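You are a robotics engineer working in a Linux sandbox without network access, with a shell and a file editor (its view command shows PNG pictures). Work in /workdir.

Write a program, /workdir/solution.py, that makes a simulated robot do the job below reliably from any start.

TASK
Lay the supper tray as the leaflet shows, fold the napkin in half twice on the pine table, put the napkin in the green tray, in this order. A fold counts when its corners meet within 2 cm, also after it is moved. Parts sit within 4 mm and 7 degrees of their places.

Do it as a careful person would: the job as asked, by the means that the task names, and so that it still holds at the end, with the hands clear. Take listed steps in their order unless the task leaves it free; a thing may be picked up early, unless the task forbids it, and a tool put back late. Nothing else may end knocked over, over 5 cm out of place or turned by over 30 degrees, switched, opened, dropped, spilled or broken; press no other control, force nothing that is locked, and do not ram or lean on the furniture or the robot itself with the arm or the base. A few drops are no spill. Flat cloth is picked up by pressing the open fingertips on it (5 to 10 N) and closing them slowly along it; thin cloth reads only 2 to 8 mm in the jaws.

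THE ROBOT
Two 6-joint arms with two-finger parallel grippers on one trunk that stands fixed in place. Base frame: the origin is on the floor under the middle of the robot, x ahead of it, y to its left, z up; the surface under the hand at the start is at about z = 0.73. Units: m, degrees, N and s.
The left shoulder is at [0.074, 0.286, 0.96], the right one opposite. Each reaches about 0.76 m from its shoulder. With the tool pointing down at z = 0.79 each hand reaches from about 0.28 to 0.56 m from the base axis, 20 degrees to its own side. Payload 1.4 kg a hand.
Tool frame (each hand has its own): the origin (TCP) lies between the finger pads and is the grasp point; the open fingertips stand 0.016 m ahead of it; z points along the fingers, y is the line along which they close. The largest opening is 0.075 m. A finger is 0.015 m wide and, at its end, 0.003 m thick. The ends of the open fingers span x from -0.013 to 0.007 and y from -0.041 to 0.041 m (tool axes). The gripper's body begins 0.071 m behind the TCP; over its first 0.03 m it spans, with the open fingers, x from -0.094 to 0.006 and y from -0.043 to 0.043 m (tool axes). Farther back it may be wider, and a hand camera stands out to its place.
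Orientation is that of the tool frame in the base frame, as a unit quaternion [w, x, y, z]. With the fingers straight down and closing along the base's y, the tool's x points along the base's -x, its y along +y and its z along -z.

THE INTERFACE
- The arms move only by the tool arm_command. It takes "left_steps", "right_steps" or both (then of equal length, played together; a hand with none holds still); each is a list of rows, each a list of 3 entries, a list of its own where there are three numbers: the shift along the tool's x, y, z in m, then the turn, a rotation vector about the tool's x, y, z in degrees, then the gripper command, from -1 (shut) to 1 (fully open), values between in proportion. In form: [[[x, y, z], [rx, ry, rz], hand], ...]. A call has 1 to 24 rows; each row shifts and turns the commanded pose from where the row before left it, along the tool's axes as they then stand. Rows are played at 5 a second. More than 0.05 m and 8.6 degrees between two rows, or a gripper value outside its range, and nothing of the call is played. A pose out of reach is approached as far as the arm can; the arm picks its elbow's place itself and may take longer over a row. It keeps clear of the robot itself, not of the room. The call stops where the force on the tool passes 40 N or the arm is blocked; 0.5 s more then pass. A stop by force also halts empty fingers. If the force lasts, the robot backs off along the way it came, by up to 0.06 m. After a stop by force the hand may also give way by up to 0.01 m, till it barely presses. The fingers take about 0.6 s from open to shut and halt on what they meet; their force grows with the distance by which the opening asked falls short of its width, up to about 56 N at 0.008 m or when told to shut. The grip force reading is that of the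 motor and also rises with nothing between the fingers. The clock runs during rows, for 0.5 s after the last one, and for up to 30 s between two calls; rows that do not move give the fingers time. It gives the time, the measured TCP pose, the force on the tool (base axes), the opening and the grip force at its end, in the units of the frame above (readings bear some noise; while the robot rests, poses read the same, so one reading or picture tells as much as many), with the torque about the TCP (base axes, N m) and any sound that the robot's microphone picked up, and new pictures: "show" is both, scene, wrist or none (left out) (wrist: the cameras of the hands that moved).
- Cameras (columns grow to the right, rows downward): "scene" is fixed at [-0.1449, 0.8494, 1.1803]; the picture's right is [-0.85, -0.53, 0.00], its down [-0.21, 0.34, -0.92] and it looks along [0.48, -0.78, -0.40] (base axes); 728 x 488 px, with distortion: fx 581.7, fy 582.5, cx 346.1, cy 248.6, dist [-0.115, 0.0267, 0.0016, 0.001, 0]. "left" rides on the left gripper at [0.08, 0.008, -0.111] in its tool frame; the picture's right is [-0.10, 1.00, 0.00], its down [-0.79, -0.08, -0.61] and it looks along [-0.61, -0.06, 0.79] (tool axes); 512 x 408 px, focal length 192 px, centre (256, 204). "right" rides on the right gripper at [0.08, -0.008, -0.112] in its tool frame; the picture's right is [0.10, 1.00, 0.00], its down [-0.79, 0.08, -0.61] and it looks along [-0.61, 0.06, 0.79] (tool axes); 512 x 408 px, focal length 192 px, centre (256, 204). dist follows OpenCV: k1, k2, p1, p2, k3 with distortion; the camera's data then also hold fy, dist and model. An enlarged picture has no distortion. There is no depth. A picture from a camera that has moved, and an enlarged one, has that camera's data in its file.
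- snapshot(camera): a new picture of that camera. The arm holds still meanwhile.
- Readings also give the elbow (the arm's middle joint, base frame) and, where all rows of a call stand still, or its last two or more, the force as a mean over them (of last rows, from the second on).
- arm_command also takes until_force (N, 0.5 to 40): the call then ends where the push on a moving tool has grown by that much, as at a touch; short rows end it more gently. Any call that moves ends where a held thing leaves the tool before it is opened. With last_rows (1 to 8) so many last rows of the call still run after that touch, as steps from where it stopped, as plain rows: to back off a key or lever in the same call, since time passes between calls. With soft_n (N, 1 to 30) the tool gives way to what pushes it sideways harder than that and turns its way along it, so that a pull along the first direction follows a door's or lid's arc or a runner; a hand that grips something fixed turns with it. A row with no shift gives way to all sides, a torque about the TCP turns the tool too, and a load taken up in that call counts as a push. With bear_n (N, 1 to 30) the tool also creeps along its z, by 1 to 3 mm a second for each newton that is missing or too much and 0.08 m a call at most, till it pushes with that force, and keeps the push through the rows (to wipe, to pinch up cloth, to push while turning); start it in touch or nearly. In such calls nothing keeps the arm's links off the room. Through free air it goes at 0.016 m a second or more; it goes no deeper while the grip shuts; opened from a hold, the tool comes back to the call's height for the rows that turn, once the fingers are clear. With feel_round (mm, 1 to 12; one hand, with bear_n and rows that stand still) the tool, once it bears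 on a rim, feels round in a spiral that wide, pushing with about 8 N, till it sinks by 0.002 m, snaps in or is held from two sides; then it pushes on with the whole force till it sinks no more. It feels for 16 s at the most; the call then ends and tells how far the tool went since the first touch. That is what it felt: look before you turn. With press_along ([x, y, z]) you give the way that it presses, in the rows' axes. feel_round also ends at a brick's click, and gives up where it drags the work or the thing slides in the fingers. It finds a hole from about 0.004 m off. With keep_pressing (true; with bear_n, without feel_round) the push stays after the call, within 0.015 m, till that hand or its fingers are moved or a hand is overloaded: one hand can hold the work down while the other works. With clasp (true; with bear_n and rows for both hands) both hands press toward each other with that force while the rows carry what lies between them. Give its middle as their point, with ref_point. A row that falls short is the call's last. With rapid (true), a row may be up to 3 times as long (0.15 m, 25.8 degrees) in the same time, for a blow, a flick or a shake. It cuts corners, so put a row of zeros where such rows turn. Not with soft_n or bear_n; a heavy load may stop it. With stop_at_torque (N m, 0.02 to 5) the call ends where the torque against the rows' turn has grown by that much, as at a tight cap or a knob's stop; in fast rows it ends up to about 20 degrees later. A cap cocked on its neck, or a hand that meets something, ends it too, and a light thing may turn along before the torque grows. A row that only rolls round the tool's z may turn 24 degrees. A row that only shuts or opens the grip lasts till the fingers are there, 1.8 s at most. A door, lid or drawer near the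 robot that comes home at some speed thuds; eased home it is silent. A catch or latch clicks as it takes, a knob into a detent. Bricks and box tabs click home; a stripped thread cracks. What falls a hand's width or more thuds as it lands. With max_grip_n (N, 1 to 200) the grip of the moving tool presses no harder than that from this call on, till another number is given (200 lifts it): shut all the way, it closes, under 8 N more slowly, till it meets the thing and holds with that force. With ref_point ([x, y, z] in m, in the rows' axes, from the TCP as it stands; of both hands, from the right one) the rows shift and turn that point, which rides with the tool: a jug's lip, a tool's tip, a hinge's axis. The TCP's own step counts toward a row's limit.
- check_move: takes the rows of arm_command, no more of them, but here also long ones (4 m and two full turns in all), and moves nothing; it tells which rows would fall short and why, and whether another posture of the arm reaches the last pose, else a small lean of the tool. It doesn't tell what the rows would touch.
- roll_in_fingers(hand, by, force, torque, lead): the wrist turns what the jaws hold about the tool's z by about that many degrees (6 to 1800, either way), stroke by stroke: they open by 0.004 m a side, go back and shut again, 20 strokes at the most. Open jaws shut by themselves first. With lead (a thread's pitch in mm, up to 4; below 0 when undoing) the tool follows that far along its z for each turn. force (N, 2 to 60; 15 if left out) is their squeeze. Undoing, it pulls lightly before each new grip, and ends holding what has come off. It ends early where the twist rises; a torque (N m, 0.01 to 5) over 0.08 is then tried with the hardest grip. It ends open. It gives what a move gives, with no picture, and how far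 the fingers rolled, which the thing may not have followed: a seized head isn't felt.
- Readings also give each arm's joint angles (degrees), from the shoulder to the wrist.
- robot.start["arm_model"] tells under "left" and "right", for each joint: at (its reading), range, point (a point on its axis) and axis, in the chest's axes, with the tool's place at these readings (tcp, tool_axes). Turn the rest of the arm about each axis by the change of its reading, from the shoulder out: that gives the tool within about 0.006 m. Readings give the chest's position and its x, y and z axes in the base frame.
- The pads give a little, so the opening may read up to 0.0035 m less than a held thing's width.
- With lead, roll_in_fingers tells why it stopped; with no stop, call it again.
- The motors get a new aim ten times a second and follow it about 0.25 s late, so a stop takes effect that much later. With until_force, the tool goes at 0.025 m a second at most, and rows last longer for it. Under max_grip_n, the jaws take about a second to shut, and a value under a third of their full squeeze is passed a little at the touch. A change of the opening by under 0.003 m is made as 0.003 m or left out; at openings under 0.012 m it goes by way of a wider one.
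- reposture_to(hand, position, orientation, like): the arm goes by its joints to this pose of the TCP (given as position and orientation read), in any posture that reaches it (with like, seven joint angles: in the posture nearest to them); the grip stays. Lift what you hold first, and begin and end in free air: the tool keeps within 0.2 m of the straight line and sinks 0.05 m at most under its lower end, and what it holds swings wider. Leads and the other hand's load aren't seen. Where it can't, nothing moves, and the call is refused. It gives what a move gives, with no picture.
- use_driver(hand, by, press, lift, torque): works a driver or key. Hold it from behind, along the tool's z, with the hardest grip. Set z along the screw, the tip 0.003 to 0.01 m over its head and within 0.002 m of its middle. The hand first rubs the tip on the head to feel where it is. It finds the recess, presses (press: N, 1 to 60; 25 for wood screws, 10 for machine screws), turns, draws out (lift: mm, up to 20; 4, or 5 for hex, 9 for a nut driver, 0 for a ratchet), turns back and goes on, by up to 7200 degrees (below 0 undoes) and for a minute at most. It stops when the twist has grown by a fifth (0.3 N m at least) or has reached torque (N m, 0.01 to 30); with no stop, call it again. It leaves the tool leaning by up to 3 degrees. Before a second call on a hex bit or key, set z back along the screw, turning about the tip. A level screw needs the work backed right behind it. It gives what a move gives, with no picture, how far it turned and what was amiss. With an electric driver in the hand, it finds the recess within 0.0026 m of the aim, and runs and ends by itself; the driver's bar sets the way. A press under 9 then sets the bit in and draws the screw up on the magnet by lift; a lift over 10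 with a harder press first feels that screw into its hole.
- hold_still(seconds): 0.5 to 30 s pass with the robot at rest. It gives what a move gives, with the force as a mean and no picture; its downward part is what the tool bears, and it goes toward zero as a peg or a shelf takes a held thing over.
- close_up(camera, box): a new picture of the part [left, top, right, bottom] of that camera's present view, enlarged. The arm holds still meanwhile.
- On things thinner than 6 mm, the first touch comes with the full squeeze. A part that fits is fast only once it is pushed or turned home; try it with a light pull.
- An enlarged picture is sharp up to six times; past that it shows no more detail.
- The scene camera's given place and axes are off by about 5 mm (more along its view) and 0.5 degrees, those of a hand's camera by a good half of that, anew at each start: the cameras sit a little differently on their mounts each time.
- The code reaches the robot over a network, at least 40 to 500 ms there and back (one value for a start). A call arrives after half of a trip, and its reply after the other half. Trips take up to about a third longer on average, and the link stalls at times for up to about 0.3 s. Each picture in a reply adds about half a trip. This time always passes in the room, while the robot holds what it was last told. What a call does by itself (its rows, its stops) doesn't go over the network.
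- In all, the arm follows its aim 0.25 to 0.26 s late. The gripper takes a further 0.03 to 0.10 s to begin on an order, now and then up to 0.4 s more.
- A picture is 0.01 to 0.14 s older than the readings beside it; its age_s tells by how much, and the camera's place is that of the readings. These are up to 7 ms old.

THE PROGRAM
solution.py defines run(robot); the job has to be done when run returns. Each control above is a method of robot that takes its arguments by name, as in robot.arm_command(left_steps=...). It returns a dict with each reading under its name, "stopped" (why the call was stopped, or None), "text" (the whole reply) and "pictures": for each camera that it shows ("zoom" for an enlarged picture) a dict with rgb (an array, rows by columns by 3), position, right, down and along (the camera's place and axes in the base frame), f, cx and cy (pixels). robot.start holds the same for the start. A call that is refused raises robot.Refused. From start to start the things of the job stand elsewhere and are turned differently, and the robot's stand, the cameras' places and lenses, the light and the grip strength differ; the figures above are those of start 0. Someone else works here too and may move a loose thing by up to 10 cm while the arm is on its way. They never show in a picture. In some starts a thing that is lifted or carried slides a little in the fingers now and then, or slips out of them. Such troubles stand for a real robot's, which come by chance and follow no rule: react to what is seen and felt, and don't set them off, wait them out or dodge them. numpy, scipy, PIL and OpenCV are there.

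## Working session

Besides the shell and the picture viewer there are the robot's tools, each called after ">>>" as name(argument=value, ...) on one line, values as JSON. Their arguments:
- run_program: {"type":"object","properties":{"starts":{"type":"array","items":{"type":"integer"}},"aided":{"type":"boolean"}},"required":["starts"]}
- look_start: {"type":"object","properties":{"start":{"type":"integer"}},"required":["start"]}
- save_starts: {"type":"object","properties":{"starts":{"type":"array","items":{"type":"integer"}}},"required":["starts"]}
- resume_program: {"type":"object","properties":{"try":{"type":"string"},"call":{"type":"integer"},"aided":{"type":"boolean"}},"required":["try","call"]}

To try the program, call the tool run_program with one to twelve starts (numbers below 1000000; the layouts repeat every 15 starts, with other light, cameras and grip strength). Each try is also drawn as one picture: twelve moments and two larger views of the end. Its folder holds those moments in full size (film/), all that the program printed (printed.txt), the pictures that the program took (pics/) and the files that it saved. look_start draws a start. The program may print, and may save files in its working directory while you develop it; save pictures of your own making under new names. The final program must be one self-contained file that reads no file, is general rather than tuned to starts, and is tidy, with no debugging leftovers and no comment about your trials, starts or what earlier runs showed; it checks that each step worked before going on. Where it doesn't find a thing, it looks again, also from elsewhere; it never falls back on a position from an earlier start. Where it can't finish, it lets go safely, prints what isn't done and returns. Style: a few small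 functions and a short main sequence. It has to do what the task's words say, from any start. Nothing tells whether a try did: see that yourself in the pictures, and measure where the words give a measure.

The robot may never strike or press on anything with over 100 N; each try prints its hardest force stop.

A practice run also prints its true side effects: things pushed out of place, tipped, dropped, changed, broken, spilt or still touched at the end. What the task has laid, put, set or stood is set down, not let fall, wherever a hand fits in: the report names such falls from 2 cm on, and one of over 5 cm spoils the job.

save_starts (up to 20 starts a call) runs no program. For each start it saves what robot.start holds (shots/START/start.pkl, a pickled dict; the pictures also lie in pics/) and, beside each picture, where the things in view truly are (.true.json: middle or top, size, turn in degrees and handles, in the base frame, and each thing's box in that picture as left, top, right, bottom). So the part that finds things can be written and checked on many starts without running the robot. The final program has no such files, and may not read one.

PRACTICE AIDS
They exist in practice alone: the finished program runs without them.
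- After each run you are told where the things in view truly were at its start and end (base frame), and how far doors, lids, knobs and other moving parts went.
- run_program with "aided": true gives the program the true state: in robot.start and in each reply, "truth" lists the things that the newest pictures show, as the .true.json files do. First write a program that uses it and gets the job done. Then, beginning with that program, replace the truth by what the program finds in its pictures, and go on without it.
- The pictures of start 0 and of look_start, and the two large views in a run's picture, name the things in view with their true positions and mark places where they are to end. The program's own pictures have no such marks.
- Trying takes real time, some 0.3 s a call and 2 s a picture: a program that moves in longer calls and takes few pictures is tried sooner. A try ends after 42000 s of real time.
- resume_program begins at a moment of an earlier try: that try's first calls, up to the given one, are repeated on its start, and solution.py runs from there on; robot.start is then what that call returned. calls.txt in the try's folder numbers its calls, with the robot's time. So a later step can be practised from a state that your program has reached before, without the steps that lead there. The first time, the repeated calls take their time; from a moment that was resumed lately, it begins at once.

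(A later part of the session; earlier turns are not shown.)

View /workdir/dev/m1.jpg

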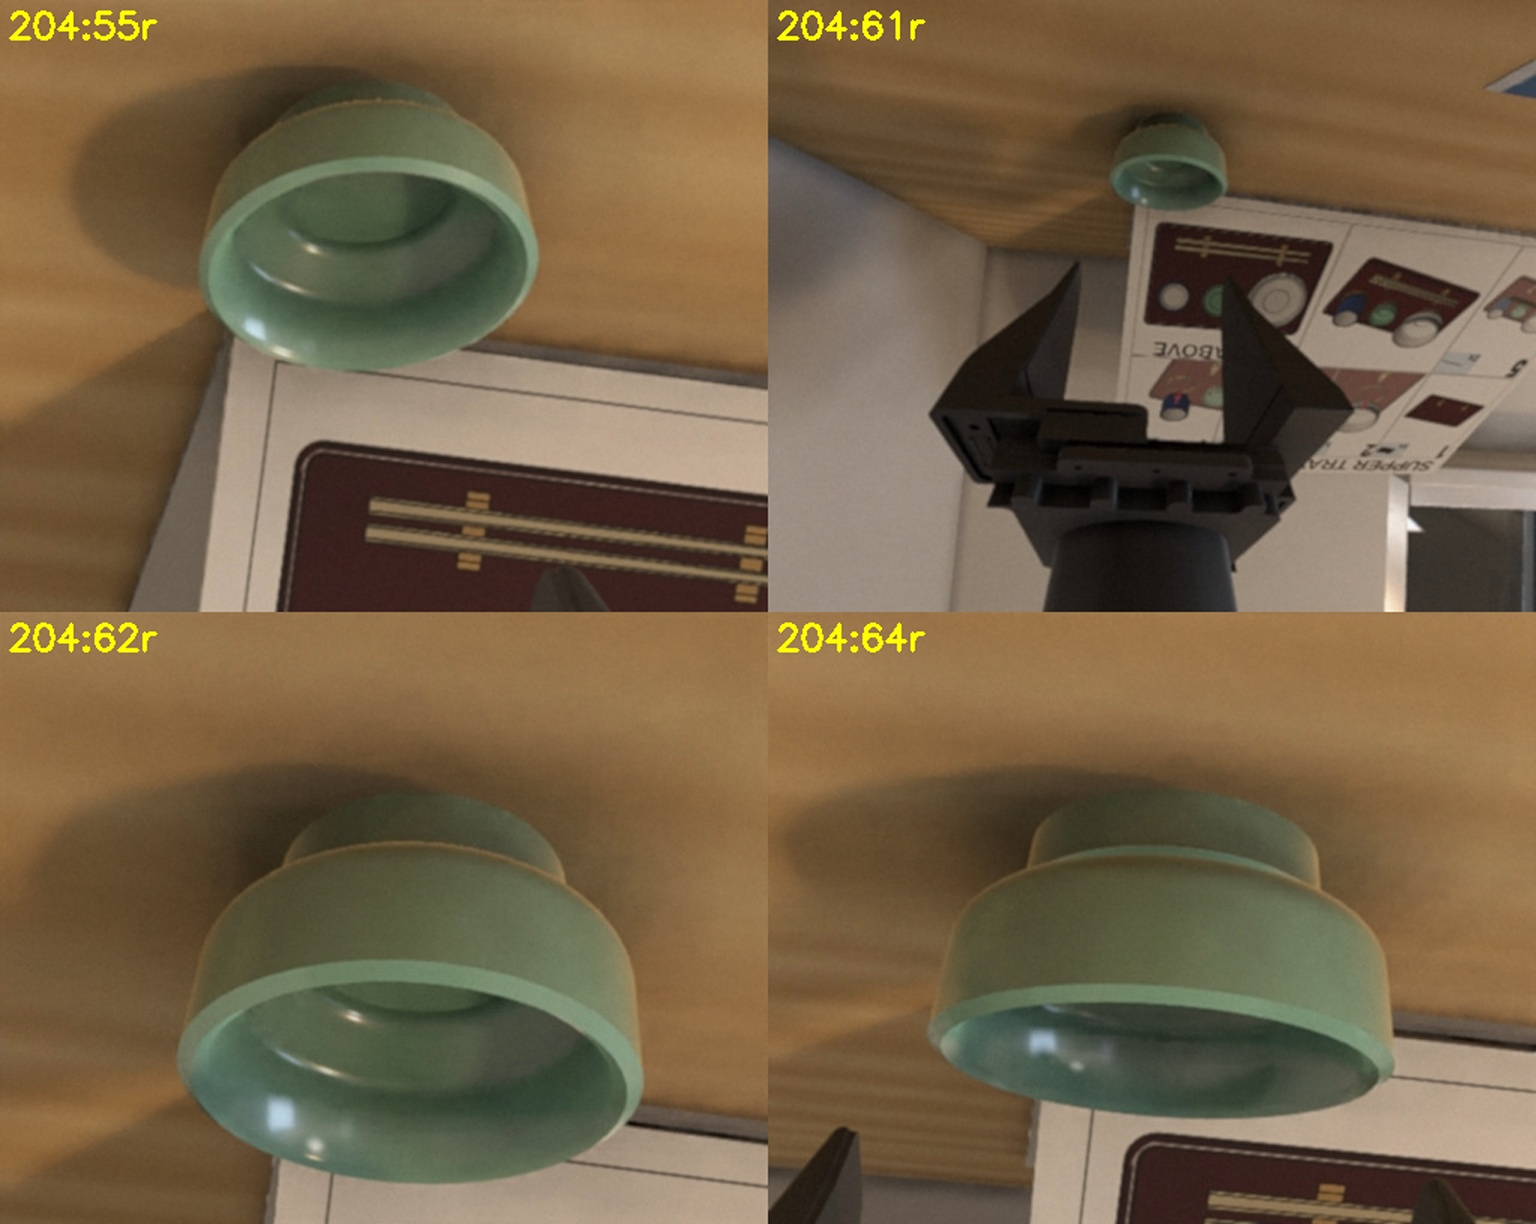

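```bash
cd /workdir; grep -n "^#222 " runs/038_start198/out.txt; awk '/^#205 /,/^#240 /' runs/038_start198/out.txt | cut -c1-220; cat runs/038_start198/printed.txt | tail -30
```

```text
459:#222 t=255.9  stopped in row 2 (right hand): the force on the tool passed its limit at 40 N (the readings are from after the stop); the commanded pose is now the measured one r2 [ 0.225 -0.298  0.77 ] F[0.0, 0.1, 1.0] o=9.9 g=0
#205 t=241.9   r11 [ 0.295 -0.289  0.908] F[-1.1, -0.2, -1.5] o=74.9 g=0
#206 snapshot {'camera': 'right'}
   fit r tray 77 75 75 0.11 arm [ 1.3  2.1 -0.6] [ 0.2 -0.2  0.1] at [ 0.2845 -0.2863  0.73  ] [ 0.  0. -0.]
   fit r green tray 52 52 52 0.03 arm [-0.2 -0.9  0.1] [ 0.2 -0.1  0.1] at [0.3637 0.3303 0.73  ] [ 0.   0.  -1.7]
#207 close_up {'camera': 'right', 'box': [255, 123, 351, 211]}
   fit r rice bowl 41 41 39 0.03 arm [-0. -0. -0.] [ 0. -0.  0.] at [ 0.3081 -0.2086  0.7358] [ 0.5  0.3 -0. ]
#208 close_up {'camera': 'right', 'box': [205, 97, 272, 165]}
   fit r relish dish 48 48 48 0.01 arm [ 0. -0. -0.] [0. 0. 0.] at [ 0.3137 -0.3044  0.7365] [ 0.4 -0.1 -0. ]
#209 close_up {'camera': 'right', 'box': [130, 60, 219, 147]}
   fit r tea cup 77 77 74 0.25 arm [ 0. -0. -0.] [ 0. -0.  0.] at [ 0.313  -0.3795  0.7352] [ 0.8  0.7 -0. ]
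#210 close_up {'camera': 'right', 'box': [184, 0, 369, 136]}
   fit r first chopstick 88 88 88 0.4 arm [0.3 0.  0.3] [-0.   0.1 -0. ] at [ 0.2255 -0.2838  0.7518] [-1.   0.   0.2]
   fit r first chopstick 24 24 24 0.04 arm [0. 0. 0.] [-0.  0. -0.] at [ 0.2255 -0.2838  0.7518] [-1.   0.   0.2]
#211 close_up {'camera': 'right', 'box': [180, 0, 361, 143]}
   fit r second chopstick 88 88 88 0.39 arm [0.  0.1 0.2] [-0.  0. -0.] at [ 0.234  -0.2841  0.7518] [-1.  0.  0.]
   fit r second chopstick 24 24 24 0.0 arm [0. 0. 0.] [-0.  0. -0.] at [ 0.234  -0.2841  0.7518] [-1.  0.  0.]
   off rice bowl [ 1.1 -0.2  1.1] 0.7
   off relish dish [-0.7 -0.1  1.8] 0.4
   off tea cup [-1.4  0.8  0.6] 1.1
   off first chopstick [ 2.5  2.4 -1.1] 1.0
   off second chopstick [-0.4  2.2 -1.2] 1.0
   off first chopstick [ 2.5  2.4 -1.1] 1.0
#212 t=247.5   r2 [ 0.295 -0.29   0.908] F[0.8, 0.5, -0.4] o=9.9 g=0
   plan first chopstick 1.97 tilt 0 spins 0 0
   way 0 0.5 0.0 0.012
#216 t=251.3   r12 [ 0.222 -0.296  0.815] F[0.8, 1.3, -1.3] o=9.9 g=0
#217 snapshot {'camera': 'right'}
   fit r tray 40 40 40 0.1 arm [-0.  -0.1  0.4] [-0.  -0.  -0.1] at [ 0.2844 -0.2863  0.73  ] [ 0.  0. -0.]
#218 close_up {'camera': 'right', 'box': [228, 0, 292, 252]}
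   fit r first chopstick 61 61 61 0.08 arm [ 0.  0. -0.] [ 0.  0. -0.] at [ 0.225  -0.2852  0.7521] [-0.1 -0.   0.3]
   fit r first chopstick 24 24 24 0.01 arm [-0. -0. -0.] [ 0. -0. -0.] at [ 0.225  -0.2852  0.7521] [-0.1 -0.   0.3]
#219 t=253.3   r4 [ 0.225 -0.297  0.793] F[-0.5, 0.0, 0.5] o=9.9 g=0
   steer [ 1.3 -0.2  0.1]
#220 close_up {'camera': 'right', 'box': [230, 0, 306, 265]}
   fit r first chopstick 68 66 66 0.08 arm [ 0.   0.  -0.1] [ 0.  0. -0.] at [ 0.2253 -0.2856  0.7522] [-0.1 -0.   0.1]
   fit r first chopstick 24 24 24 0.0 arm [-0. -0. -0.] [ 0. -0.  0.] at [ 0.2253 -0.2856  0.7522] [-0.1 -0.   0.1]
#221 t=254.8   r3 [ 0.223 -0.298  0.775] F[-1.4, 0.6, 0.9] o=9.9 g=0
   steer [-1.3 -1.  -0.3]
#222 t=255.9  stopped in row 2 (right hand): the force on the tool passed its limit at 40 N (the readings are from after the stop); the commanded pose is now the measured one r2 [ 0.225 -0.298  0.77 ] F[0.0, 0.1, 1.0] o=
   steer [ 0.9 -1.2  7. ]
Trying the first chopstick again: a move was stopped: stopped in row 2 (right hand): the force on the tool passed its limit at 40 N (the readings are from after the stop); the commanded pose is now the measured one
#223 t=257.9   r6 [ 0.224 -0.298  0.828] F[0.5, 0.1, -0.5] o=9.9 g=0
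   way 0 0.5 0.0 0.012
#225 t=261.4   r13 [ 0.278 -0.306  0.931] F[-2.3, -0.3, -0.4] o=74.9 g=0
#226 snapshot {'camera': 'right'}
   fit r tray 79 77 77 0.12 arm [-0.   0.9  0.1] [ 0.1 -0.1  0.1] at [ 0.2844 -0.2863  0.73  ] [ 0.  0. -0.]
   spot first chopstick [ 0.493  0.224 -0.286  0.   ]
#227 close_up {'camera': 'right', 'box': [167, 35, 378, 99]}
   fit r first chopstick 88 88 88 0.08 arm [ 0.1 -0.1  0.4] [0. 0. 0.] at [ 0.225  -0.285   0.7515] [-0.6  0.   0.1]
   fit r first chopstick 24 24 24 0.0 arm [ 0. -0.  0.] [0. 0. 0.] at [ 0.225  -0.2849  0.7515] [-0.6  0.   0.1]
   off first chopstick [ 2.   1.3 -1.6] 0.6
FINAL   ERR rice bowl est-true [ 0.8 -1.4  1.4] true-place [ 0.5  1.  -0.2] tilt 0.7 0 yaw -0.0 69.0
FINAL   ERR relish dish est-true [ 0.3 -1.1  2.1] true-place [-1.   1.  -0.2] tilt 0.4 0 yaw -0.0 60.0
FINAL   ERR tea cup est-true [ 0.  -0.6  0.4] true-place [-1.   1.   0.3] tilt 1.1 0 yaw 0.0 -73.0
FINAL   ERR first chopstick est-true [ 0.5 -0.7 -1.6] true-place [1.5 2.  0. ] tilt 0.6 0 yaw 0.1 90.0
FINAL   ERR second chopstick est-true [ 0.6  0.2 -1.2] true-place [-1.  2.  0.] tilt 1.0 0 yaw 0.1 90.0

#228 t=266.7   r2 [ 0.277 -0.306  0.931] F[-0.6, 0.8, 0.3] o=35.0 g=0
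   way 0 0.5 0.0 0.012
#231 t=270.7   r15 [ 0.229 -0.286  0.794] F[0.7, -0.5, 0.6] o=35.0 g=0
#232 snapshot {'camera': 'right'}
   fit r tray 35 35 35 0.09 arm [ 0.3 -0.   0.2] [ 0. -0. -0.] at [ 0.2844 -0.2863  0.73  ] [ 0.  0. -0.]
#233 t=272.2   r3 [ 0.228 -0.285  0.774] F[0.1, 0.0, 0.9] o=35.0 g=0
   steer [-0.4  0.  -0.6]
#234 t=273.1   r1 [ 0.227 -0.286  0.766] F[-0.8, -0.6, 1.3] o=35.0 g=0
   steer [-1.5 -0.9 -0.6]
#235 t=274.1   r1 [ 0.229 -0.286  0.762] F[-1.0, -0.3, 1.9] o=35.0 g=0
   steer [ 0.4 -0.2 -0.3]
#236 t=275.6   r3 [ 0.229 -0.286  0.761] F[-0.2, 0.2, -0.6] o=20.1 g=0
#237 close_up {'camera': 'right', 'box': [126, 70, 386, 278]}
#238 t=277.2   r2 [ 0.229 -0.285  0.761] F[-0.1, -0.4, -1.1] o=30.0 g=0
#239 t=279.5   r8 [ 0.227 -0.286  0.811] F[0.2, 1.6, 0.9] o=30.0 g=0
   steer [-0.7 -0.3 -1.7]
   way 0 0.5 0.0 0.012
#241 t=282.5   r11 [ 0.296 -0.29   0.906] F[-0.7, -0.2, -0.7] o=74.9 g=0
#242 snapshot {'camera': 'right'}
   fit r tray 80 74 74 0.12 arm [ 1.   1.6 -0.3] [ 0.1 -0.2  0.1] at [ 0.2844 -0.2863  0.73  ] [ 0.  0. -0.]
   fit r green tray 52 52 52 0.03 arm [-0.2 -0.7  0.1] [ 0.2 -0.1  0. ] at [0.3636 0.3303 0.73  ] [ 0.   0.  -1.7]
#243 close_up {'camera': 'right', 'box': [255, 123, 352, 212]}
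   fit r rice bowl 41 41 39 0.03 arm [-0. -0. -0.] [ 0. -0.  0.] at [ 0.3077 -0.2086  0.7361] [ 0.5  0.4 -0. ]
#244 close_up {'camera': 'right', 'box': [204, 98, 272, 166]}
   fit r relish dish 48 48 48 0.01 arm [ 0. -0. -0.] [0. 0. 0.] at [ 0.3135 -0.3045  0.7368] [ 0.4 -0.1 -0. ]
#245 close_up {'camera': 'right', 'box': [129, 60, 219, 147]}
   fit r tea cup 77 77 75 0.26 arm [ 0. -0. -0.] [ 0. -0.  0.] at [ 0.3128 -0.3798  0.7354] [ 0.5  0.7 -0. ]
#246 close_up {'camera': 'right', 'box': [183, 0, 369, 136]}
   fit r first chopstick 88 88 88 0.4 arm [0.3 0.  0.2] [-0.   0.1 -0. ] at [ 0.2252 -0.2839  0.7519] [-1.   0.   0.2]
   fit r first chopstick 24 24 24 0.04 arm [0. 0. 0.] [-0.  0. -0.] at [ 0.2252 -0.2839  0.7519] [-1.   0.   0.2]
#247 close_up {'camera': 'right', 'box': [180, 0, 362, 143]}
   fit r second chopstick 88 88 88 0.4 arm [0.1 0.1 0.2] [-0.  0. -0.] at [ 0.2338 -0.2842  0.752 ] [-0.9  0.   0.1]
   fit r second chopstick 24 24 24 0.0 arm [0. 0. 0.] [-0.  0. -0.] at [ 0.2338 -0.2842  0.752 ] [-0.9  0.   0.1]
   off rice bowl [ 0.7 -0.3  1.3] 0.8
   off relish dish [-0.9 -0.1  2. ] 0.4
   off tea cup [-1.5  0.5  0.7] 1.0
   off first chopstick [ 2.3  2.3 -1. ] 0.9
   off second chopstick [-0.6  2.1 -1.1] 0.9
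FINAL   ERR rice bowl est-true [ 0.5 -1.5  1.6] true-place [ 0.5  1.  -0.2] tilt 0.8 0 yaw 0.0 69.0
FINAL   ERR relish dish est-true [ 0.1 -1.2  2.3] true-place [-1.   1.  -0.2] tilt 0.4 0 yaw 0.0 60.0
FINAL   ERR tea cup est-true [-0.1 -0.8  0.5] true-place [-1.   1.   0.3] tilt 1.0 0 yaw 0.0 -73.0
FINAL   ERR first chopstick est-true [ 0.8  0.3 -1. ] true-place [1.5 2.  0. ] tilt 0.9 0 yaw 0.2 90.0
FINAL   ERR second chopstick est-true [ 0.4  0.1 -1.1] true-place [-1.  2.  0.] tilt 0.9 0 yaw 0.1 90.0

#248 t=286.9 {'show': 'wrist'}  l10 [0.269 0.171 1.026] F[-0.5, 0.8, -0.7] o=74.9 g=0 r10 [ 0.269 -0.127  1.028] F[-0.1, -0.6, 0.0] o=74.9 g=0
   fit r tray 59 56 56 0.23 arm [-0.2 -0.6  1. ] [-0.3 -0.  -0.1] at [ 0.2844 -0.2863  0.7301] [ 0.  0. -0.]
   fit r green tray 50 50 50 0.06 arm [-0.4 -0.4  0.5] [ 0.1 -0.   0.1] at [0.3636 0.3301 0.73  ] [ 0.   0.  -1.7]
   fit l green tray 52 52 52 0.0 arm [-0.2  0.  -0.1] [ 0.  -0.   0.1] at [0.3636 0.3302 0.73  ] [ 0.   0.  -1.7]
   fit l tray 63 61 61 0.11 arm [-0.6  0.1  1.1] [-0.1  0.  -0. ] at [ 0.2844 -0.2863  0.7301] [ 0.  0. -0.]
   corners [[638, 195], [315, 206], [314, -123], [629, -130]] [1, 1, 1, 1]
  napkin seen [[0.632, -0.129, 0.731], [0.635, 0.191, 0.731], [0.313, 0.201, 0.731], [0.315, -0.122, 0.731]] 0.736 1.0
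   NOTE spread [ 4. -1.  1.] gain 5 slack 1 [0, 2] 
   NOTE strip [ 0.208 -0.128] 2
   reaching left 0 1
   reaching right 0 1
#249 t=292.1 {'show': 'wrist'}  l15 [0.478 0.179 0.798] F[-1.3, -0.1, 0.0] o=53.1 g=0 r15 [ 0.469 -0.104  0.796] F[-0.8, -0.9, -0.3] o=54.8 g=0
   fit l green tray 26 26 26 0.1 arm [ 0.1  1.3 -0.4] [-0.1  0.  -0.1] at [0.3639 0.3301 0.73  ] [ 0.   0.  -1.7]
   fit r tray 21 20 20 0.15 arm [ 0.2 -0.7 -0.3] [-0.  -0.1  0.1] at [ 0.2844 -0.2863  0.7301] [ 0.  0. -0.]
   side left -164 157
   side right -158 161
#250 t=293.6 {'max_grip_n': 200}  l2 [0.478 0.184 0.77 ] F[0.5, -0.4, 0.8] o=53.1 g=0 r2 [ 0.471 -0.102  0.768] F[-1.0, -1.5, 0.7] o=54.8 g=0
#251 t=295.6   l6 [0.477 0.184 0.746] F[1.7, -1.0, 9.8] o=52.8 g=0 r6 [ 0.473 -0.099  0.746] F[0.7, 1.3, 9.7] o=51.8 g=0
   drift press [ 0.2 -0.4  2.1][-0.1 -0.1 -0.2] [-0.   0.5  1.3][0.1 0.3 0.1]
#252 t=297.5   l6 [0.475 0.184 0.746] F[0.4, 0.0, 9.0] o=20.8 g=1 r6 [ 0.472 -0.1    0.747] F[-0.6, -0.7, 9.3] o=20.8 g=1
  napkin gathered [[0.616, -0.129, 0.731], [0.617, 0.194, 0.731], [0.328, 0.2, 0.731], [0.331, -0.122, 0.731]] 0.746 0.93
   drift ease [-1.4 -1.   0.5][-0.1  0.5 -0.2] [-1.6  0.7  0.5][ 0.1  0.6 -0. ]
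#253 t=299.0   l4 [0.476 0.184 0.753] F[-0.2, -0.4, -1.0] o=20.8 g=0 r4 [ 0.471 -0.101  0.753] F[4.0, 1.5, -0.3] o=20.5 g=0
#254 t=300.5 {'show': 'wrist'}  l3 [0.476 0.184 0.753] F[0.9, -0.5, 0.2] o=1.7 g=60 r3 [ 0.471 -0.101  0.753] F[0.3, 1.3, 0.2] o=1.7 g=60
   HELD [1.7, 1.7] [8.8, 8.2]
  napkin pinched [[0.612, -0.131, 0.731], [0.619, 0.192, 0.731], [0.333, 0.203, 0.731], [0.33, -0.119, 0.731]] 0.75 0.93
   fit l green tray 20 20 20 0.01 arm [-0.  -0.2  0. ] [ 0. -0. -0.] at [0.3638 0.3302 0.73  ] [ 0.   0.  -1.7]
   side left -143 143
   NOTE forced reject
   fit r tray 14 14 14 0.18 arm [-0.3 -0.5  0. ] [ 0. -0.  0.] at [ 0.2844 -0.2863  0.7301] [ 0.  0. -0.]
   side right -144 141
#255 t=301.9   l1 [0.476 0.184 0.753] F[0.3, 0.0, -1.2] o=31.7 g=0 r1 [ 0.472 -0.102  0.754] F[2.7, 2.0, -0.8] o=31.7 g=0
#256 t=302.9 {'max_grip_n': 200}  l1 [0.475 0.185 0.765] F[-1.9, 0.4, -0.1] o=31.7 g=0 r1 [ 0.47  -0.1    0.763] F[3.0, 1.0, -1.9] o=31.7 g=0
#257 t=304.9   l6 [0.476 0.184 0.746] F[1.2, -1.0, 9.7] o=31.7 g=0 r6 [ 0.472 -0.1    0.746] F[-2.7, -0.8, 8.5] o=31.7 g=0
   drift press [-0.8 -1.2  0.6][-0.1 -0.1 -0.1] [-1.2  0.3  0.3][0.3 0.2 0.1]
#258 t=307.0   l6 [0.48  0.184 0.747] F[0.8, -0.2, 8.4] o=74.9 g=0 r6 [ 0.476 -0.099  0.747] F[2.6, 1.2, 8.7] o=74.9 g=0
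  napkin smoothed [[0.619, -0.128, 0.731], [0.622, 0.191, 0.731], [0.318, 0.202, 0.731], [0.314, -0.117, 0.731]] 0.743 0.98
   drift ease [ 2.9 -1.2  1.2][-0.3 -0.8 -0.4] [2.  0.8 1.2][ 0.6 -0.4  0.1]
#259 t=308.8   l5 [0.475 0.186 0.793] F[0.3, 0.5, -0.9] o=74.9 g=0 r5 [ 0.472 -0.103  0.793] F[-3.8, -2.1, -0.2] o=74.9 g=0
#260 t=310.5   l5 [0.475 0.186 0.852] F[-2.0, 0.8, -0.7] o=74.9 g=0 r5 [ 0.472 -0.102  0.852] F[-0.6, -0.3, -0.9] o=74.9 g=0
Trying again: the fingers do not hold the napkin's middle line
#261 t=314.0 {'show': 'wrist'}  l14 [0.27  0.172 1.024] F[0.1, 0.0, -0.2] o=74.9 g=0 r14 [ 0.271 -0.124  1.03 ] F[0.2, 0.1, -0.8] o=74.9 g=0
   fit r tray 49 49 49 0.12 arm [ 0.3 -0.2  0.7] [-0.2 -0.1  0. ] at [ 0.2844 -0.2863  0.7301] [ 0.  0. -0.]
   fit r green tray 51 51 51 0.0 arm [-0.3 -0.6  0.6] [ 0.1 -0.1 -0. ] at [0.3637 0.3301 0.73  ] [ 0.   0.  -1.7]
   fit l green tray 52 52 52 0.0 arm [-0.1 -0.  -0.1] [-0.  -0.   0.1] at [0.3637 0.3301 0.73  ] [ 0.   0.  -1.7]
   fit l tray 63 61 61 0.12 arm [-0.4  0.2  0.7] [-0.1  0.  -0. ] at [ 0.2844 -0.2863  0.7301] [ 0.  0. -0.]
   corners [[626, 195], [319, 206], [314, -119], [617, -130]] [1, 1, 1, 1]
  napkin seen [[0.619, -0.128, 0.731], [0.622, 0.191, 0.731], [0.318, 0.202, 0.731], [0.313, -0.117, 0.731]] 0.743 0.98
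   NOTE spread [ 9. -0.  2.] gain 10 slack 12 [0, 2] 
   NOTE strip [ 0.208 -0.128] 2
   reaching left 0 1
   reaching right 0 1
#262 t=318.9 {'show': 'wrist'}  l15 [0.477 0.178 0.801] F[-0.6, 0.4, 0.8] o=53.1 g=0 r15 [ 0.465 -0.098  0.802] F[0.1, -0.3, 0.0] o=53.1 g=0
   fit l green tray 26 26 26 0.09 arm [-0.   0.3 -0.1] [-0.  -0.  -0.1] at [0.3638 0.3301 0.73  ] [ 0.   0.  -1.7]
   fit r tray 20 19 19 0.1 arm [ 0.4 -0.6 -0.4] [ 0.  -0.1  0.1] at [ 0.2844 -0.2863  0.7301] [ 0.  0. -0.]
   side left -155 148
   side right -152 153
#263 t=320.3   l1 [0.477 0.179 0.8  ] F[-0.2, -0.3, -0.8] o=32.0 g=0 r1 [ 0.465 -0.098  0.801] F[-0.6, 0.3, 0.1] o=32.0 g=0
#264 t=321.3 {'max_grip_n': 200}  l2 [0.475 0.184 0.77 ] F[-2.8, 0.0, 0.5] o=32.0 g=0 r2 [ 0.468 -0.096  0.772] F[-0.2, -0.4, 1.2] o=32.0 g=0
#265 t=323.2   l6 [0.474 0.184 0.746] F[-0.9, 0.1, 9.8] o=32.0 g=0 r6 [ 0.465 -0.096  0.747] F[0.4, 1.3, 8.5] o=32.0 g=0
   drift press [1.6 0.2 1.2][-0.2 -0.2 -0.1] [-1.3  2.3  0.9][0.  0.4 0.3]
#266 t=329.9   l6 [0.478 0.183 0.747] F[1.3, -0.2, 9.1] o=74.9 g=0 r6 [ 0.468 -0.095  0.748] F[2.5, -0.5, 8.5] o=74.6 g=0
  napkin smoothed [[0.61, -0.133, 0.731], [0.619, 0.19, 0.731], [0.306, 0.201, 0.731], [0.299, -0.113, 0.731]] 0.74 0.99
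   drift ease [ 5.7 -1.   2. ][-0.4 -1.  -0.4] [2.1 2.6 1.6][ 0.2 -0.5  0.4]
#267 t=331.6   l5 [0.473 0.185 0.791] F[1.0, 0.0, -1.1] o=74.9 g=0 r5 [ 0.466 -0.097  0.793] F[2.1, 0.2, -0.9] o=74.6 g=0
#268 t=335.1 {'show': 'wrist'}  l14 [0.272 0.171 1.022] F[-0.4, -0.2, 0.0] o=74.9 g=0 r14 [ 0.27  -0.125  1.027] F[-1.0, -0.6, -0.4] o=74.6 g=0
   fit r tray 56 54 54 0.12 arm [ 0.  -0.1  1.1] [-0.2 -0.1 -0. ] at [ 0.2844 -0.2863  0.7301] [ 0.  0. -0.]
   fit r green tray 51 51 51 0.01 arm [-0.3 -0.6  0.6] [ 0.1 -0.   0. ] at [0.3637 0.33   0.73  ] [ 0.   0.  -1.7]
   fit l green tray 52 52 52 0.0 arm [-0.2 -0.1 -0.2] [-0.  -0.   0.1] at [0.3637 0.33   0.73  ] [ 0.   0.  -1.7]
   fit l tray 62 60 60 0.12 arm [-0.6  0.2  0.7] [-0.1  0.  -0.1] at [ 0.2844 -0.2863  0.7301] [ 0.  0. -0.]
   corners [[621, 197], [305, 207], [299, -115], [607, -132]] [1, 1, 1, 1]
  napkin seen [[0.61, -0.131, 0.731], [0.617, 0.192, 0.731], [0.304, 0.2, 0.731], [0.298, -0.113, 0.731]] 0.74 0.99
   NOTE spread [20.  1.  2.] gain 30 slack 7 [0, 2] 
   reaching left 2 1
   reaching right 0 1
#269 t=340.2 {'show': 'wrist'}  l17 [0.594 0.168 0.8  ] F[0.4, -0.7, 0.7] o=14.2 g=0 r17 [ 0.324 -0.084  0.796] F[0.1, 0.1, 0.2] o=14.2 g=0
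   fit r tray 15 15 15 0.08 arm [-0.3 -0.3 -0.2] [ 0.  0. -0.] at [ 0.2844 -0.2863  0.7301] [ 0.   0.  -0.1]
   fit r green tray 22 22 22 0.11 arm [ 0.1  0.3 -0.8] [-0.3 -0.   0. ] at [0.3637 0.33   0.73  ] [ 0.   0.  -1.7]
#270 t=341.5 {'max_grip_n': 200}  l2 [0.592 0.169 0.772] F[-0.3, -0.7, 0.5] o=14.2 g=0 r2 [ 0.325 -0.084  0.77 ] F[0.3, 0.3, 0.7] o=14.2 g=0
#271 t=343.4   l6 [0.59  0.168 0.748] F[-2.7, 1.5, 7.4] o=14.2 g=0 r6 [ 0.324 -0.084  0.748] F[0.4, 0.0, 5.3] o=14.2 g=0
   drift press [-1.5 -0.6  1.9][ 0.2 -0.1 -0.3] [-0.9  2.   2.7][0.2 0.1 0.2]
#272 t=345.1   l5 [0.609 0.172 0.748] F[-4.8, 0.5, 5.8] o=14.2 g=0 r5 [ 0.34  -0.09   0.748] F[-2.7, 0.3, 6.1] o=13.9 g=0
   drift ease [-7.9 -2.1  1.5][ 0.3  1.3 -0.2] [-8.7  4.   2.3][0.6 1.5 0.3]
#273 t=346.8   l5 [0.613 0.174 0.79 ] F[4.6, -1.3, -1.5] o=14.2 g=0 r5 [ 0.346 -0.092  0.793] F[-2.7, -1.3, -0.1] o=14.2 g=0
#274 t=350.3 {'show': 'wrist'}  l14 [0.269 0.172 1.021] F[0.4, 0.3, -0.6] o=74.9 g=0 r14 [ 0.271 -0.127  1.028] F[0.2, 0.1, 0.0] o=74.9 g=0
   fit r tray 53 51 51 0.12 arm [ 0.2 -0.1  0.5] [-0.1 -0.1  0. ] at [ 0.2844 -0.2863  0.7301] [ 0.  0. -0.]
   fit r green tray 51 51 51 0.0 arm [-0.3 -0.6  0.6] [ 0.1 -0.  -0. ] at [0.3636 0.3299 0.73  ] [ 0.   0.  -1.7]
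   fit l green tray 52 52 52 0.0 arm [-0.2  0.  -0.1] [-0.   0.   0.1] at [0.3636 0.3299 0.73  ] [ 0.   0.  -1.7]
   fit l tray 63 60 60 0.12 arm [-0.3  0.2  0.5] [-0.1  0.  -0. ] at [ 0.2844 -0.2863  0.7301] [ 0.  0. -0.]
   corners [[645, 199], [321, 211], [317, -119], [627, -130]] [1, 1, 1, 1]
  napkin seen [[0.63, -0.13, 0.731], [0.641, 0.193, 0.731], [0.319, 0.205, 0.731], [0.319, -0.117, 0.731]] 0.738 1.0
   NOTE spread [ 1. -0.  2.] gain 3 slack -1 [0, 2] 
Trying again: the napkin does not lie flat under the hands
#275 t=352.7 {'show': 'wrist'}  l4 [0.27  0.171 1.024] F[-0.1, 0.0, -1.2] o=74.9 g=0 r4 [ 0.271 -0.126  1.028] F[-0.1, -0.6, 0.6] o=74.9 g=0
   fit r tray 50 48 48 0.12 arm [0.  0.2 0.2] [-0. -0.  0.] at [ 0.2844 -0.2863  0.7301] [ 0.  0. -0.]
   fit r green tray 50 50 50 0.0 arm [-0.1 -0.   0. ] [ 0. -0.  0.] at [0.3636 0.3299 0.73  ] [ 0.   0.  -1.7]
   fit l green tray 52 52 52 0.12 arm [-0.1 -0.1 -0. ] [ 0. -0. -0.] at [0.3637 0.3299 0.73  ] [ 0.   0.  -1.7]
   fit l tray 62 60 60 0.12 arm [0.  0.3 0.1] [-0. -0.  0.] at [ 0.2844 -0.2863  0.7301] [ 0.  0. -0.]
   corners [[643, 199], [321, 211], [317, -119], [627, -130]] [1, 1, 1, 1]
  napkin seen [[0.63, -0.13, 0.731], [0.641, 0.193, 0.731], [0.319, 0.205, 0.731], [0.319, -0.117, 0.731]] 0.738 1.0
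   NOTE spread [1. 0. 2.] gain 3 slack 1 [0, 2] 
   NOTE strip [ 0.208 -0.128] 2
   reaching left 0 1
   reaching right 0 1
#276 t=357.8 {'show': 'wrist'}  l15 [0.485 0.18  0.8  ] F[-0.2, 0.1, 0.5] o=53.1 g=0 r15 [ 0.473 -0.1    0.799] F[0.2, 1.0, 0.6] o=53.1 g=0
   fit l green tray 25 25 25 0.01 arm [-0.   0.3 -0.1] [-0.  -0.  -0.1] at [0.3637 0.3299 0.73  ] [ 0.   0.  -1.7]
   fit r tray 20 20 20 0.11 arm [ 0.4 -0.2 -0.3] [ 0.  -0.1  0.1] at [ 0.2844 -0.2863  0.7301] [ 0.  0. -0.]
   side left -163 157
   side right -155 158
#277 t=359.2 {'max_grip_n': 200}  l2 [0.482 0.186 0.77 ] F[1.7, -1.0, 0.7] o=53.1 g=0 r2 [ 0.474 -0.096  0.771] F[-1.8, -1.3, 0.8] o=53.1 g=0
#278 t=361.1   l6 [0.481 0.186 0.746] F[1.2, 0.0, 8.6] o=53.1 g=0 r6 [ 0.474 -0.095  0.747] F[2.5, 1.2, 9.8] o=52.8 g=0
   drift press [-1.2 -2.   1.1][-0.1  0.4 -0.3] [-0.3  0.9  1.2][0.1 0.1 0.2]
#279 t=363.0   l6 [0.48  0.187 0.746] F[0.1, 0.2, 10.3] o=21.5 g=1 r6 [ 0.473 -0.095  0.747] F[0.9, 0.3, 8.5] o=21.1 g=2
  napkin gathered [[0.613, -0.13, 0.731], [0.625, 0.193, 0.731], [0.335, 0.206, 0.731], [0.332, -0.117, 0.731]] 0.746 0.93
   drift ease [-1.7 -1.5  0.1][-0.2  0.2 -0.4] [-1.3  0.5 -0.2][-0.1  0.3 -0. ]
#280 t=364.5   l4 [0.479 0.188 0.75 ] F[2.3, -1.1, -0.8] o=21.1 g=0 r4 [ 0.472 -0.096  0.753] F[1.0, 0.8, -0.1] o=20.8 g=0
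#281 t=365.3   l1 [0.479 0.188 0.753] F[0.4, -1.0, -0.7] o=21.1 g=0 r1 [ 0.473 -0.096  0.756] F[2.1, 1.5, -1.5] o=20.8 g=0
   steer [ 0.3  0.4 -0.4] [0.4 0.3 0.9]
#282 t=366.8 {'show': 'wrist'}  l3 [0.48  0.189 0.753] F[-1.7, -0.5, 0.5] o=1.7 g=60 r3 [ 0.472 -0.096  0.757] F[0.9, 0.9, 0.7] o=1.7 g=60
   HELD [1.7, 1.7] [8.7, 11.3]
  napkin pinched [[0.612, -0.13, 0.731], [0.622, 0.193, 0.731], [0.335, 0.206, 0.731], [0.333, -0.117, 0.731]] 0.747 0.92
   fit l green tray 21 21 21 0.08 arm [-0.  -0.4  0.1] [ 0. -0.  0.] at [0.3636 0.3299 0.73  ] [ 0.   0.  -1.7]
   side left -144 142
   fit r tray 12 12 12 0.19 arm [-0.2 -0.6 -0. ] [ 0. -0.  0.] at [ 0.2844 -0.2863  0.7301] [ 0.  0. -0.]
   side right -143 140
   NOTE strip run 40
   reaching left 0 1
   reaching left 0 0.83
   reaching right 0 1
   reaching right 0 1
#283 t=372.1   l21 [0.625 0.02  0.92 ] F[1.6, -0.6, 0.6] o=1.7 g=60 r21 [ 0.623 -0.264  0.912] F[1.1, 0.1, -0.7] o=1.7 g=60
   reaching left 0 1
   reaching left 0 1
   reaching left 0 1
   reaching left 0 1
   reaching right 0 1
   reaching right 0 1
   reaching right 0 1
   reaching right 3 1
#284 t=376.2   l17 [0.398 0.012 0.758] F[0.0, -0.7, -0.1] o=1.7 g=60 r17 [ 0.407 -0.272  0.76 ] F[-2.2, -0.1, 1.1] o=1.7 g=60
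#285 t=377.6   l1 [0.397 0.013 0.759] F[0.8, -0.9, -0.7] o=15.8 g=0 r1 [ 0.406 -0.27   0.763] F[-0.6, 0.7, -0.6] o=15.8 g=0
#286 t=379.5   l6 [0.396 0.015 0.829] F[-0.2, -0.2, -1.0] o=15.8 g=0 r6 [ 0.403 -0.269  0.836] F[-0.2, 0.5, -1.8] o=15.8 g=0
#287 t=383.0 {'show': 'wrist'}  l14 [0.272 0.171 1.024] F[-0.5, 0.1, 0.0] o=74.9 g=0 r14 [ 0.269 -0.127  1.029] F[-1.3, 0.0, -0.5] o=74.9 g=0
   fit r tray 48 47 47 0.1 arm [0.2 0.1 0.7] [-0.1 -0.1  0. ] at [ 0.2844 -0.2863  0.7301] [ 0.  0. -0.]
   fit r green tray 51 51 51 0.01 arm [-0.2 -0.5  0.5] [ 0.1 -0.  -0. ] at [0.3636 0.3299 0.73  ] [ 0.   0.  -1.7]
   fit l green tray 52 52 52 0.0 arm [ 0.2 -0.1  0.1] [-0.  -0.1 -0. ] at [0.3636 0.3299 0.73  ] [ 0.   0.  -1.7]
   fit l tray 64 60 60 0.12 arm [-0.8 -0.   0.5] [ 0.   0.  -0.2] at [ 0.2844 -0.2863  0.7301] [ 0.  0. -0.]
   corners [[556, 33], [403, 36], [398, -293], [553, -300]] [1, 1, 1, 1]
  napkin seen [[0.554, -0.299, 0.731], [0.552, 0.025, 0.732], [0.549, 0.03, 0.731], [0.536, -0.27, 0.73]] 0.744 0.54
  napkin FOLD1 [[0.554, -0.299, 0.731], [0.552, 0.025, 0.732], [0.549, 0.03, 0.731], [0.536, -0.27, 0.73]] 0.744 0.54
#288 t=384.6   l2 [0.3   0.199 1.018] F[-0.8, -0.5, -0.6] o=74.9 g=0
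   reaching right 0 1
#289 t=388.4 {'show': 'wrist'}  r15 [0.472 0.018 0.799] F[-0.1, -0.3, 0.2] o=52.1 g=0
   NOTE ends [-256.   -2.]
#290 t=389.6 {'max_grip_n': 200}  r2 [0.475 0.016 0.773] F[1.0, 0.6, -0.5] o=52.1 g=0
#291 t=391.5   r6 [0.473 0.014 0.749] F[-0.7, -0.4, 6.0] o=51.8 g=0
   drift press [-1.7  1.1  3.5][0.4 0.6 0.1]
#292 close_up {'camera': 'right', 'box': [126, 70, 386, 278]}
#293 t=393.8   r7 [0.473 0.009 0.748] F[-2.6, -1.1, 4.8] o=21.1 g=0
   drift ease [-0.3  3.1 -0.1][0.7 0.1 0.1]
#294 t=395.3   r4 [0.471 0.008 0.752] F[0.0, -0.1, 0.2] o=21.1 g=0
#295 close_up {'camera': 'right', 'box': [126, 70, 386, 278]}
#296 t=396.3   r1 [0.471 0.007 0.753] F[0.8, 0.8, -0.9] o=21.1 g=0
   steer [ 0.  -0.2 -1.3]
#297 t=398.0   r3 [0.47  0.007 0.752] F[-0.4, 0.7, -0.1] o=2.6 g=61
   HELD [2.6] [5.3]
#298 close_up {'camera': 'right', 'box': [126, 70, 386, 278]}
#299 snapshot {'camera': 'right'}
  napkin scooped [[0.556, -0.286, 0.731], [0.536, 0.036, 0.731], [0.533, 0.037, 0.731], [0.535, -0.264, 0.73]] 0.75 0.5
   reaching right 0 1
   reaching right 0 1
   reaching right 0 1
   reaching right 0 1
   reaching right 0 1
#300 t=404.2   r24 [ 0.475 -0.208  0.789] F[-1.5, -0.9, 0.0] o=2.6 g=59
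#301 t=405.0 {'show': 'wrist'}  r1 [ 0.476 -0.208  0.789] F[0.3, 0.0, -0.3] o=2.6 g=60
   NOTE ends [  8. 180.]
   reaching right 0 1
   reaching right 0 1
#302 t=407.1   r6 [ 0.478 -0.246  0.766] F[-0.1, 0.9, 1.4] o=2.6 g=60
  napkin down [[0.555, -0.291, 0.731], [0.535, -0.201, 0.758], [0.528, -0.203, 0.748], [0.535, -0.265, 0.73]] 0.773 0.26
   reaching right 0 1
#303 t=408.4   r1 [ 0.479 -0.248  0.761] F[1.2, 0.2, 0.0] o=15.8 g=0
   reaching right 0 1
   reaching right 0 1
   reaching right 0 1
#304 t=412.1   r15 [ 0.473 -0.26   0.841] F[-0.5, -0.5, -0.6] o=15.8 g=0
#305 close_up {'camera': 'scene', 'box': [389, 166, 508, 246]}
#306 t=415.2 {'show': 'wrist'}  l11 [0.271 0.171 1.024] F[-0.5, 0.5, -1.0] o=74.9 g=0 r11 [ 0.267 -0.126  1.031] F[0.0, 0.4, -0.2] o=74.6 g=0
   fit r tray 51 50 50 0.12 arm [ 0.3 -0.1  0.5] [-0.1 -0.1  0.1] at [ 0.2844 -0.2863  0.7301] [ 0.  0. -0.]
   fit r green tray 52 52 52 0.06 arm [-0.3 -0.4  0.5] [ 0.1 -0.   0. ] at [0.3635 0.3298 0.73  ] [ 0.   0.  -1.7]
   fit l green tray 52 52 52 0.06 arm [-0.3  0.  -0.2] [-0.   0.   0.1] at [0.3635 0.3297 0.73  ] [ 0.   0.  -1.7]
   fit l tray 61 60 60 0.13 arm [0.1 0.4 0.2] [-0.1 -0.   0.1] at [ 0.2844 -0.2863  0.7301] [ 0.  0. -0.]
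   corners [[578, -126], [405, -132], [403, -295], [562, -297]] [1, 1, 1, 1]
  napkin seen [[0.555, -0.291, 0.731], [0.559, -0.293, 0.731], [0.554, -0.284, 0.735], [0.535, -0.265, 0.73]] 0.76 0.28
  napkin FOLD2 [[0.555, -0.291, 0.731], [0.559, -0.293, 0.731], [0.554, -0.284, 0.735], [0.535, -0.265, 0.73]] 0.76 0.28
   reaching right 0 1
#307 t=419.5 {'show': 'wrist'}  r15 [ 0.484 -0.147  0.804] F[-0.5, 0.3, 0.5] o=13.9 g=0
   NOTE ends [-160.    1.]
   reaching right 0 1
#308 t=420.7   r2 [ 0.523 -0.148  0.792] F[-3.9, -0.5, -0.6] o=13.9 g=0
   reaching right 0 1
#309 t=421.6 {'max_grip_n': 200}  r1 [ 0.525 -0.147  0.773] F[-3.3, -0.2, 0.0] o=13.9 g=0
#310 t=423.5   r6 [ 0.524 -0.148  0.748] F[1.4, 0.6, 7.4] o=13.9 g=0
   drift press [-0.3  2.7 -2.1][0.  0.3 0. ]
#311 close_up {'camera': 'right', 'box': [126, 70, 386, 278]}
   reaching right 0 1
   drift ease [-0.3  2.7 -2.1][0.  0.3 0. ]
#312 t=425.4   r5 [ 0.523 -0.149  0.785] F[-3.0, -1.0, -0.9] o=13.9 g=0
   reaching right 0 1
#313 t=426.7   r3 [ 0.444 -0.146  0.788] F[2.0, 0.8, -0.4] o=13.9 g=0
   reaching right 0 1
#314 t=427.5 {'max_grip_n': 200}  r1 [ 0.448 -0.146  0.777] F[0.5, 0.0, 1.1] o=13.9 g=0
#315 t=429.4   r6 [ 0.444 -0.148  0.748] F[1.6, 0.5, 8.1] o=13.9 g=0
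   drift press [-1.   0.8 -2.4][-0.3  0.2  0.1]
#316 close_up {'camera': 'right', 'box': [126, 70, 386, 278]}
   reaching right 0 1
   drift ease [-1.   0.8 -2.4][-0.3  0.2  0.1]
#317 t=431.4   r5 [ 0.443 -0.148  0.785] F[-0.3, -0.4, -0.5] o=13.9 g=0
   reaching right 0 1
#318 t=432.4   r2 [ 0.483 -0.148  0.79 ] F[-3.3, -1.7, 0.1] o=13.9 g=0
   reaching right 0 1
#319 t=433.3 {'max_grip_n': 200}  r1 [ 0.485 -0.148  0.774] F[-0.4, -0.1, 0.5] o=13.9 g=0
#320 t=435.1   r6 [ 0.483 -0.149  0.748] F[-0.9, -0.7, 7.2] o=13.9 g=0
   drift press [-1.8  0.9 -2.7][-0.3  0.4  0.1]
#321 close_up {'camera': 'right', 'box': [126, 70, 386, 278]}
   reaching right 0 1
   drift ease [-1.8  0.9 -2.7][-0.3  0.4  0.1]
#322 t=437.1   r5 [ 0.483 -0.148  0.784] F[-1.2, -1.0, 0.4] o=13.9 g=0
#323 close_up {'camera': 'right', 'box': [126, 70, 386, 278]}
  napkin creased [[0.556, -0.285, 0.731], [0.559, -0.285, 0.731], [0.555, -0.274, 0.734], [0.534, -0.261, 0.73]] 0.755 0.27
#324 t=440.1   r11 [ 0.33  -0.325  0.947] F[-1.2, 0.2, -0.4] o=13.9 g=0
#325 close_up {'camera': 'scene', 'box': [366, 168, 469, 237]}
   reaching left 0 1
   NOTE more 8
#326 t=444.6 {'show': 'wrist'}  l18 [ 0.49  -0.127  0.819] F[-0.2, 0.4, 1.1] o=39.9 g=0
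   NOTE ends [-158.   19.]
#327 t=445.8 {'max_grip_n': 200}  l2 [ 0.488 -0.114  0.791] F[3.6, -2.7, 0.0] o=39.9 g=0
#328 t=447.7   l6 [ 0.484 -0.11   0.762] F[-1.5, 0.5, 2.2] o=39.9 g=0
   drift press [-3.8 -1.2 -1.1][ 0.7  0.9 -0.1]
#329 t=449.6   l6 [ 0.486 -0.14   0.763] F[-2.9, 2.4, 2.5] o=39.9 g=0
   drift under [-1.  -2.1  1.2][ 0.1 -0.1 -0.1]
#330 close_up {'camera': 'left', 'box': [126, 70, 386, 278]}
#331 t=452.0   l8 [ 0.483 -0.128  0.765] F[-1.4, 0.2, 1.5] o=2.0 g=60
   drift shut [-3.6 -2.3 -3.8][ 0.3  0.6 -0.2]
#332 close_up {'camera': 'left', 'box': [126, 70, 386, 278]}
   HELD 2.0
  napkin held [[0.556, -0.285, 0.731], [0.559, -0.285, 0.731], [0.555, -0.275, 0.734], [0.534, -0.261, 0.73]] 0.76 0.27
#333 t=453.5   l3 [ 0.481 -0.111  0.79 ] F[1.0, 0.0, -1.4] o=2.0 g=60
   station 0 0 0
#335 t=458.1   l19 [0.355 0.16  0.82 ] F[0.1, -1.2, -2.4] o=2.0 g=59
   station 0 0 0
#337 t=460.4   l7 [0.362 0.26  0.811] F[-1.2, -1.1, 0.0] o=2.0 g=60
   station 0 0 0
#339 t=462.1   l5 [0.366 0.328 0.801] F[-0.9, -1.2, 0.4] o=2.0 g=60
   station 0 0 0
#341 t=464.0   l5 [0.366 0.392 0.787] F[-0.4, -0.8, 0.8] o=2.0 g=60
   station 0 0 0
#343 t=465.3   l2 [0.366 0.398 0.77 ] F[2.1, 1.7, -0.9] o=2.0 g=60
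#344 close_up {'camera': 'scene', 'box': [128, 189, 276, 288]}
  napkin carried [[0.45, 0.257, 0.736], [0.452, 0.26, 0.737], [0.447, 0.269, 0.739], [0.442, 0.264, 0.736]] 0.771 0.25
#345 t=466.6   l2 [0.365 0.399 0.77 ] F[1.2, -0.5, -0.2] o=15.8 g=0
   station 0 0 0
#347 t=468.0   l3 [0.368 0.428 0.81 ] F[-1.1, 0.1, -1.1] o=15.8 g=0
   station 0 0 0
#349 t=469.6   l4 [0.367 0.408 0.871] F[-0.2, 1.5, -1.4] o=15.8 g=0
#350 t=472.5 {'show': 'wrist'}  l11 [0.27  0.17  1.024] F[-0.1, 0.0, -0.3] o=74.6 g=0 r11 [ 0.267 -0.125  1.028] F[-0.9, -0.1, 0.2] o=74.9 g=0
   fit r tray 50 48 48 0.12 arm [ 0.3 -0.1  0.4] [-0.1 -0.1  0. ] at [ 0.2844 -0.2863  0.7301] [ 0.  0. -0.]
   fit r green tray 51 51 51 0.0 arm [-0.2 -0.5  0.5] [ 0.1 -0.  -0. ] at [0.3634 0.3297 0.73  ] [ 0.   0.  -1.7]
   fit l green tray 52 52 52 0.01 arm [ 0.1 -0.2 -0. ] [-0. -0.  0.] at [0.3634 0.3297 0.73  ] [ 0.   0.  -1.7]
   fit l tray 63 61 61 0.12 arm [-0.2  0.2  0.5] [-0.1  0.  -0. ] at [ 0.2844 -0.2863  0.7301] [ 0.  0. -0.]
   NOTE inside 1.0 7085
#351 close_up {'camera': 'scene', 'box': [146, 200, 268, 282]}
  napkin TRAY [[0.45, 0.256, 0.736], [0.451, 0.26, 0.737], [0.447, 0.269, 0.739], [0.442, 0.263, 0.736]] 0.756 0.27
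wall 817.7901232242584 cpu 47.18557572
```

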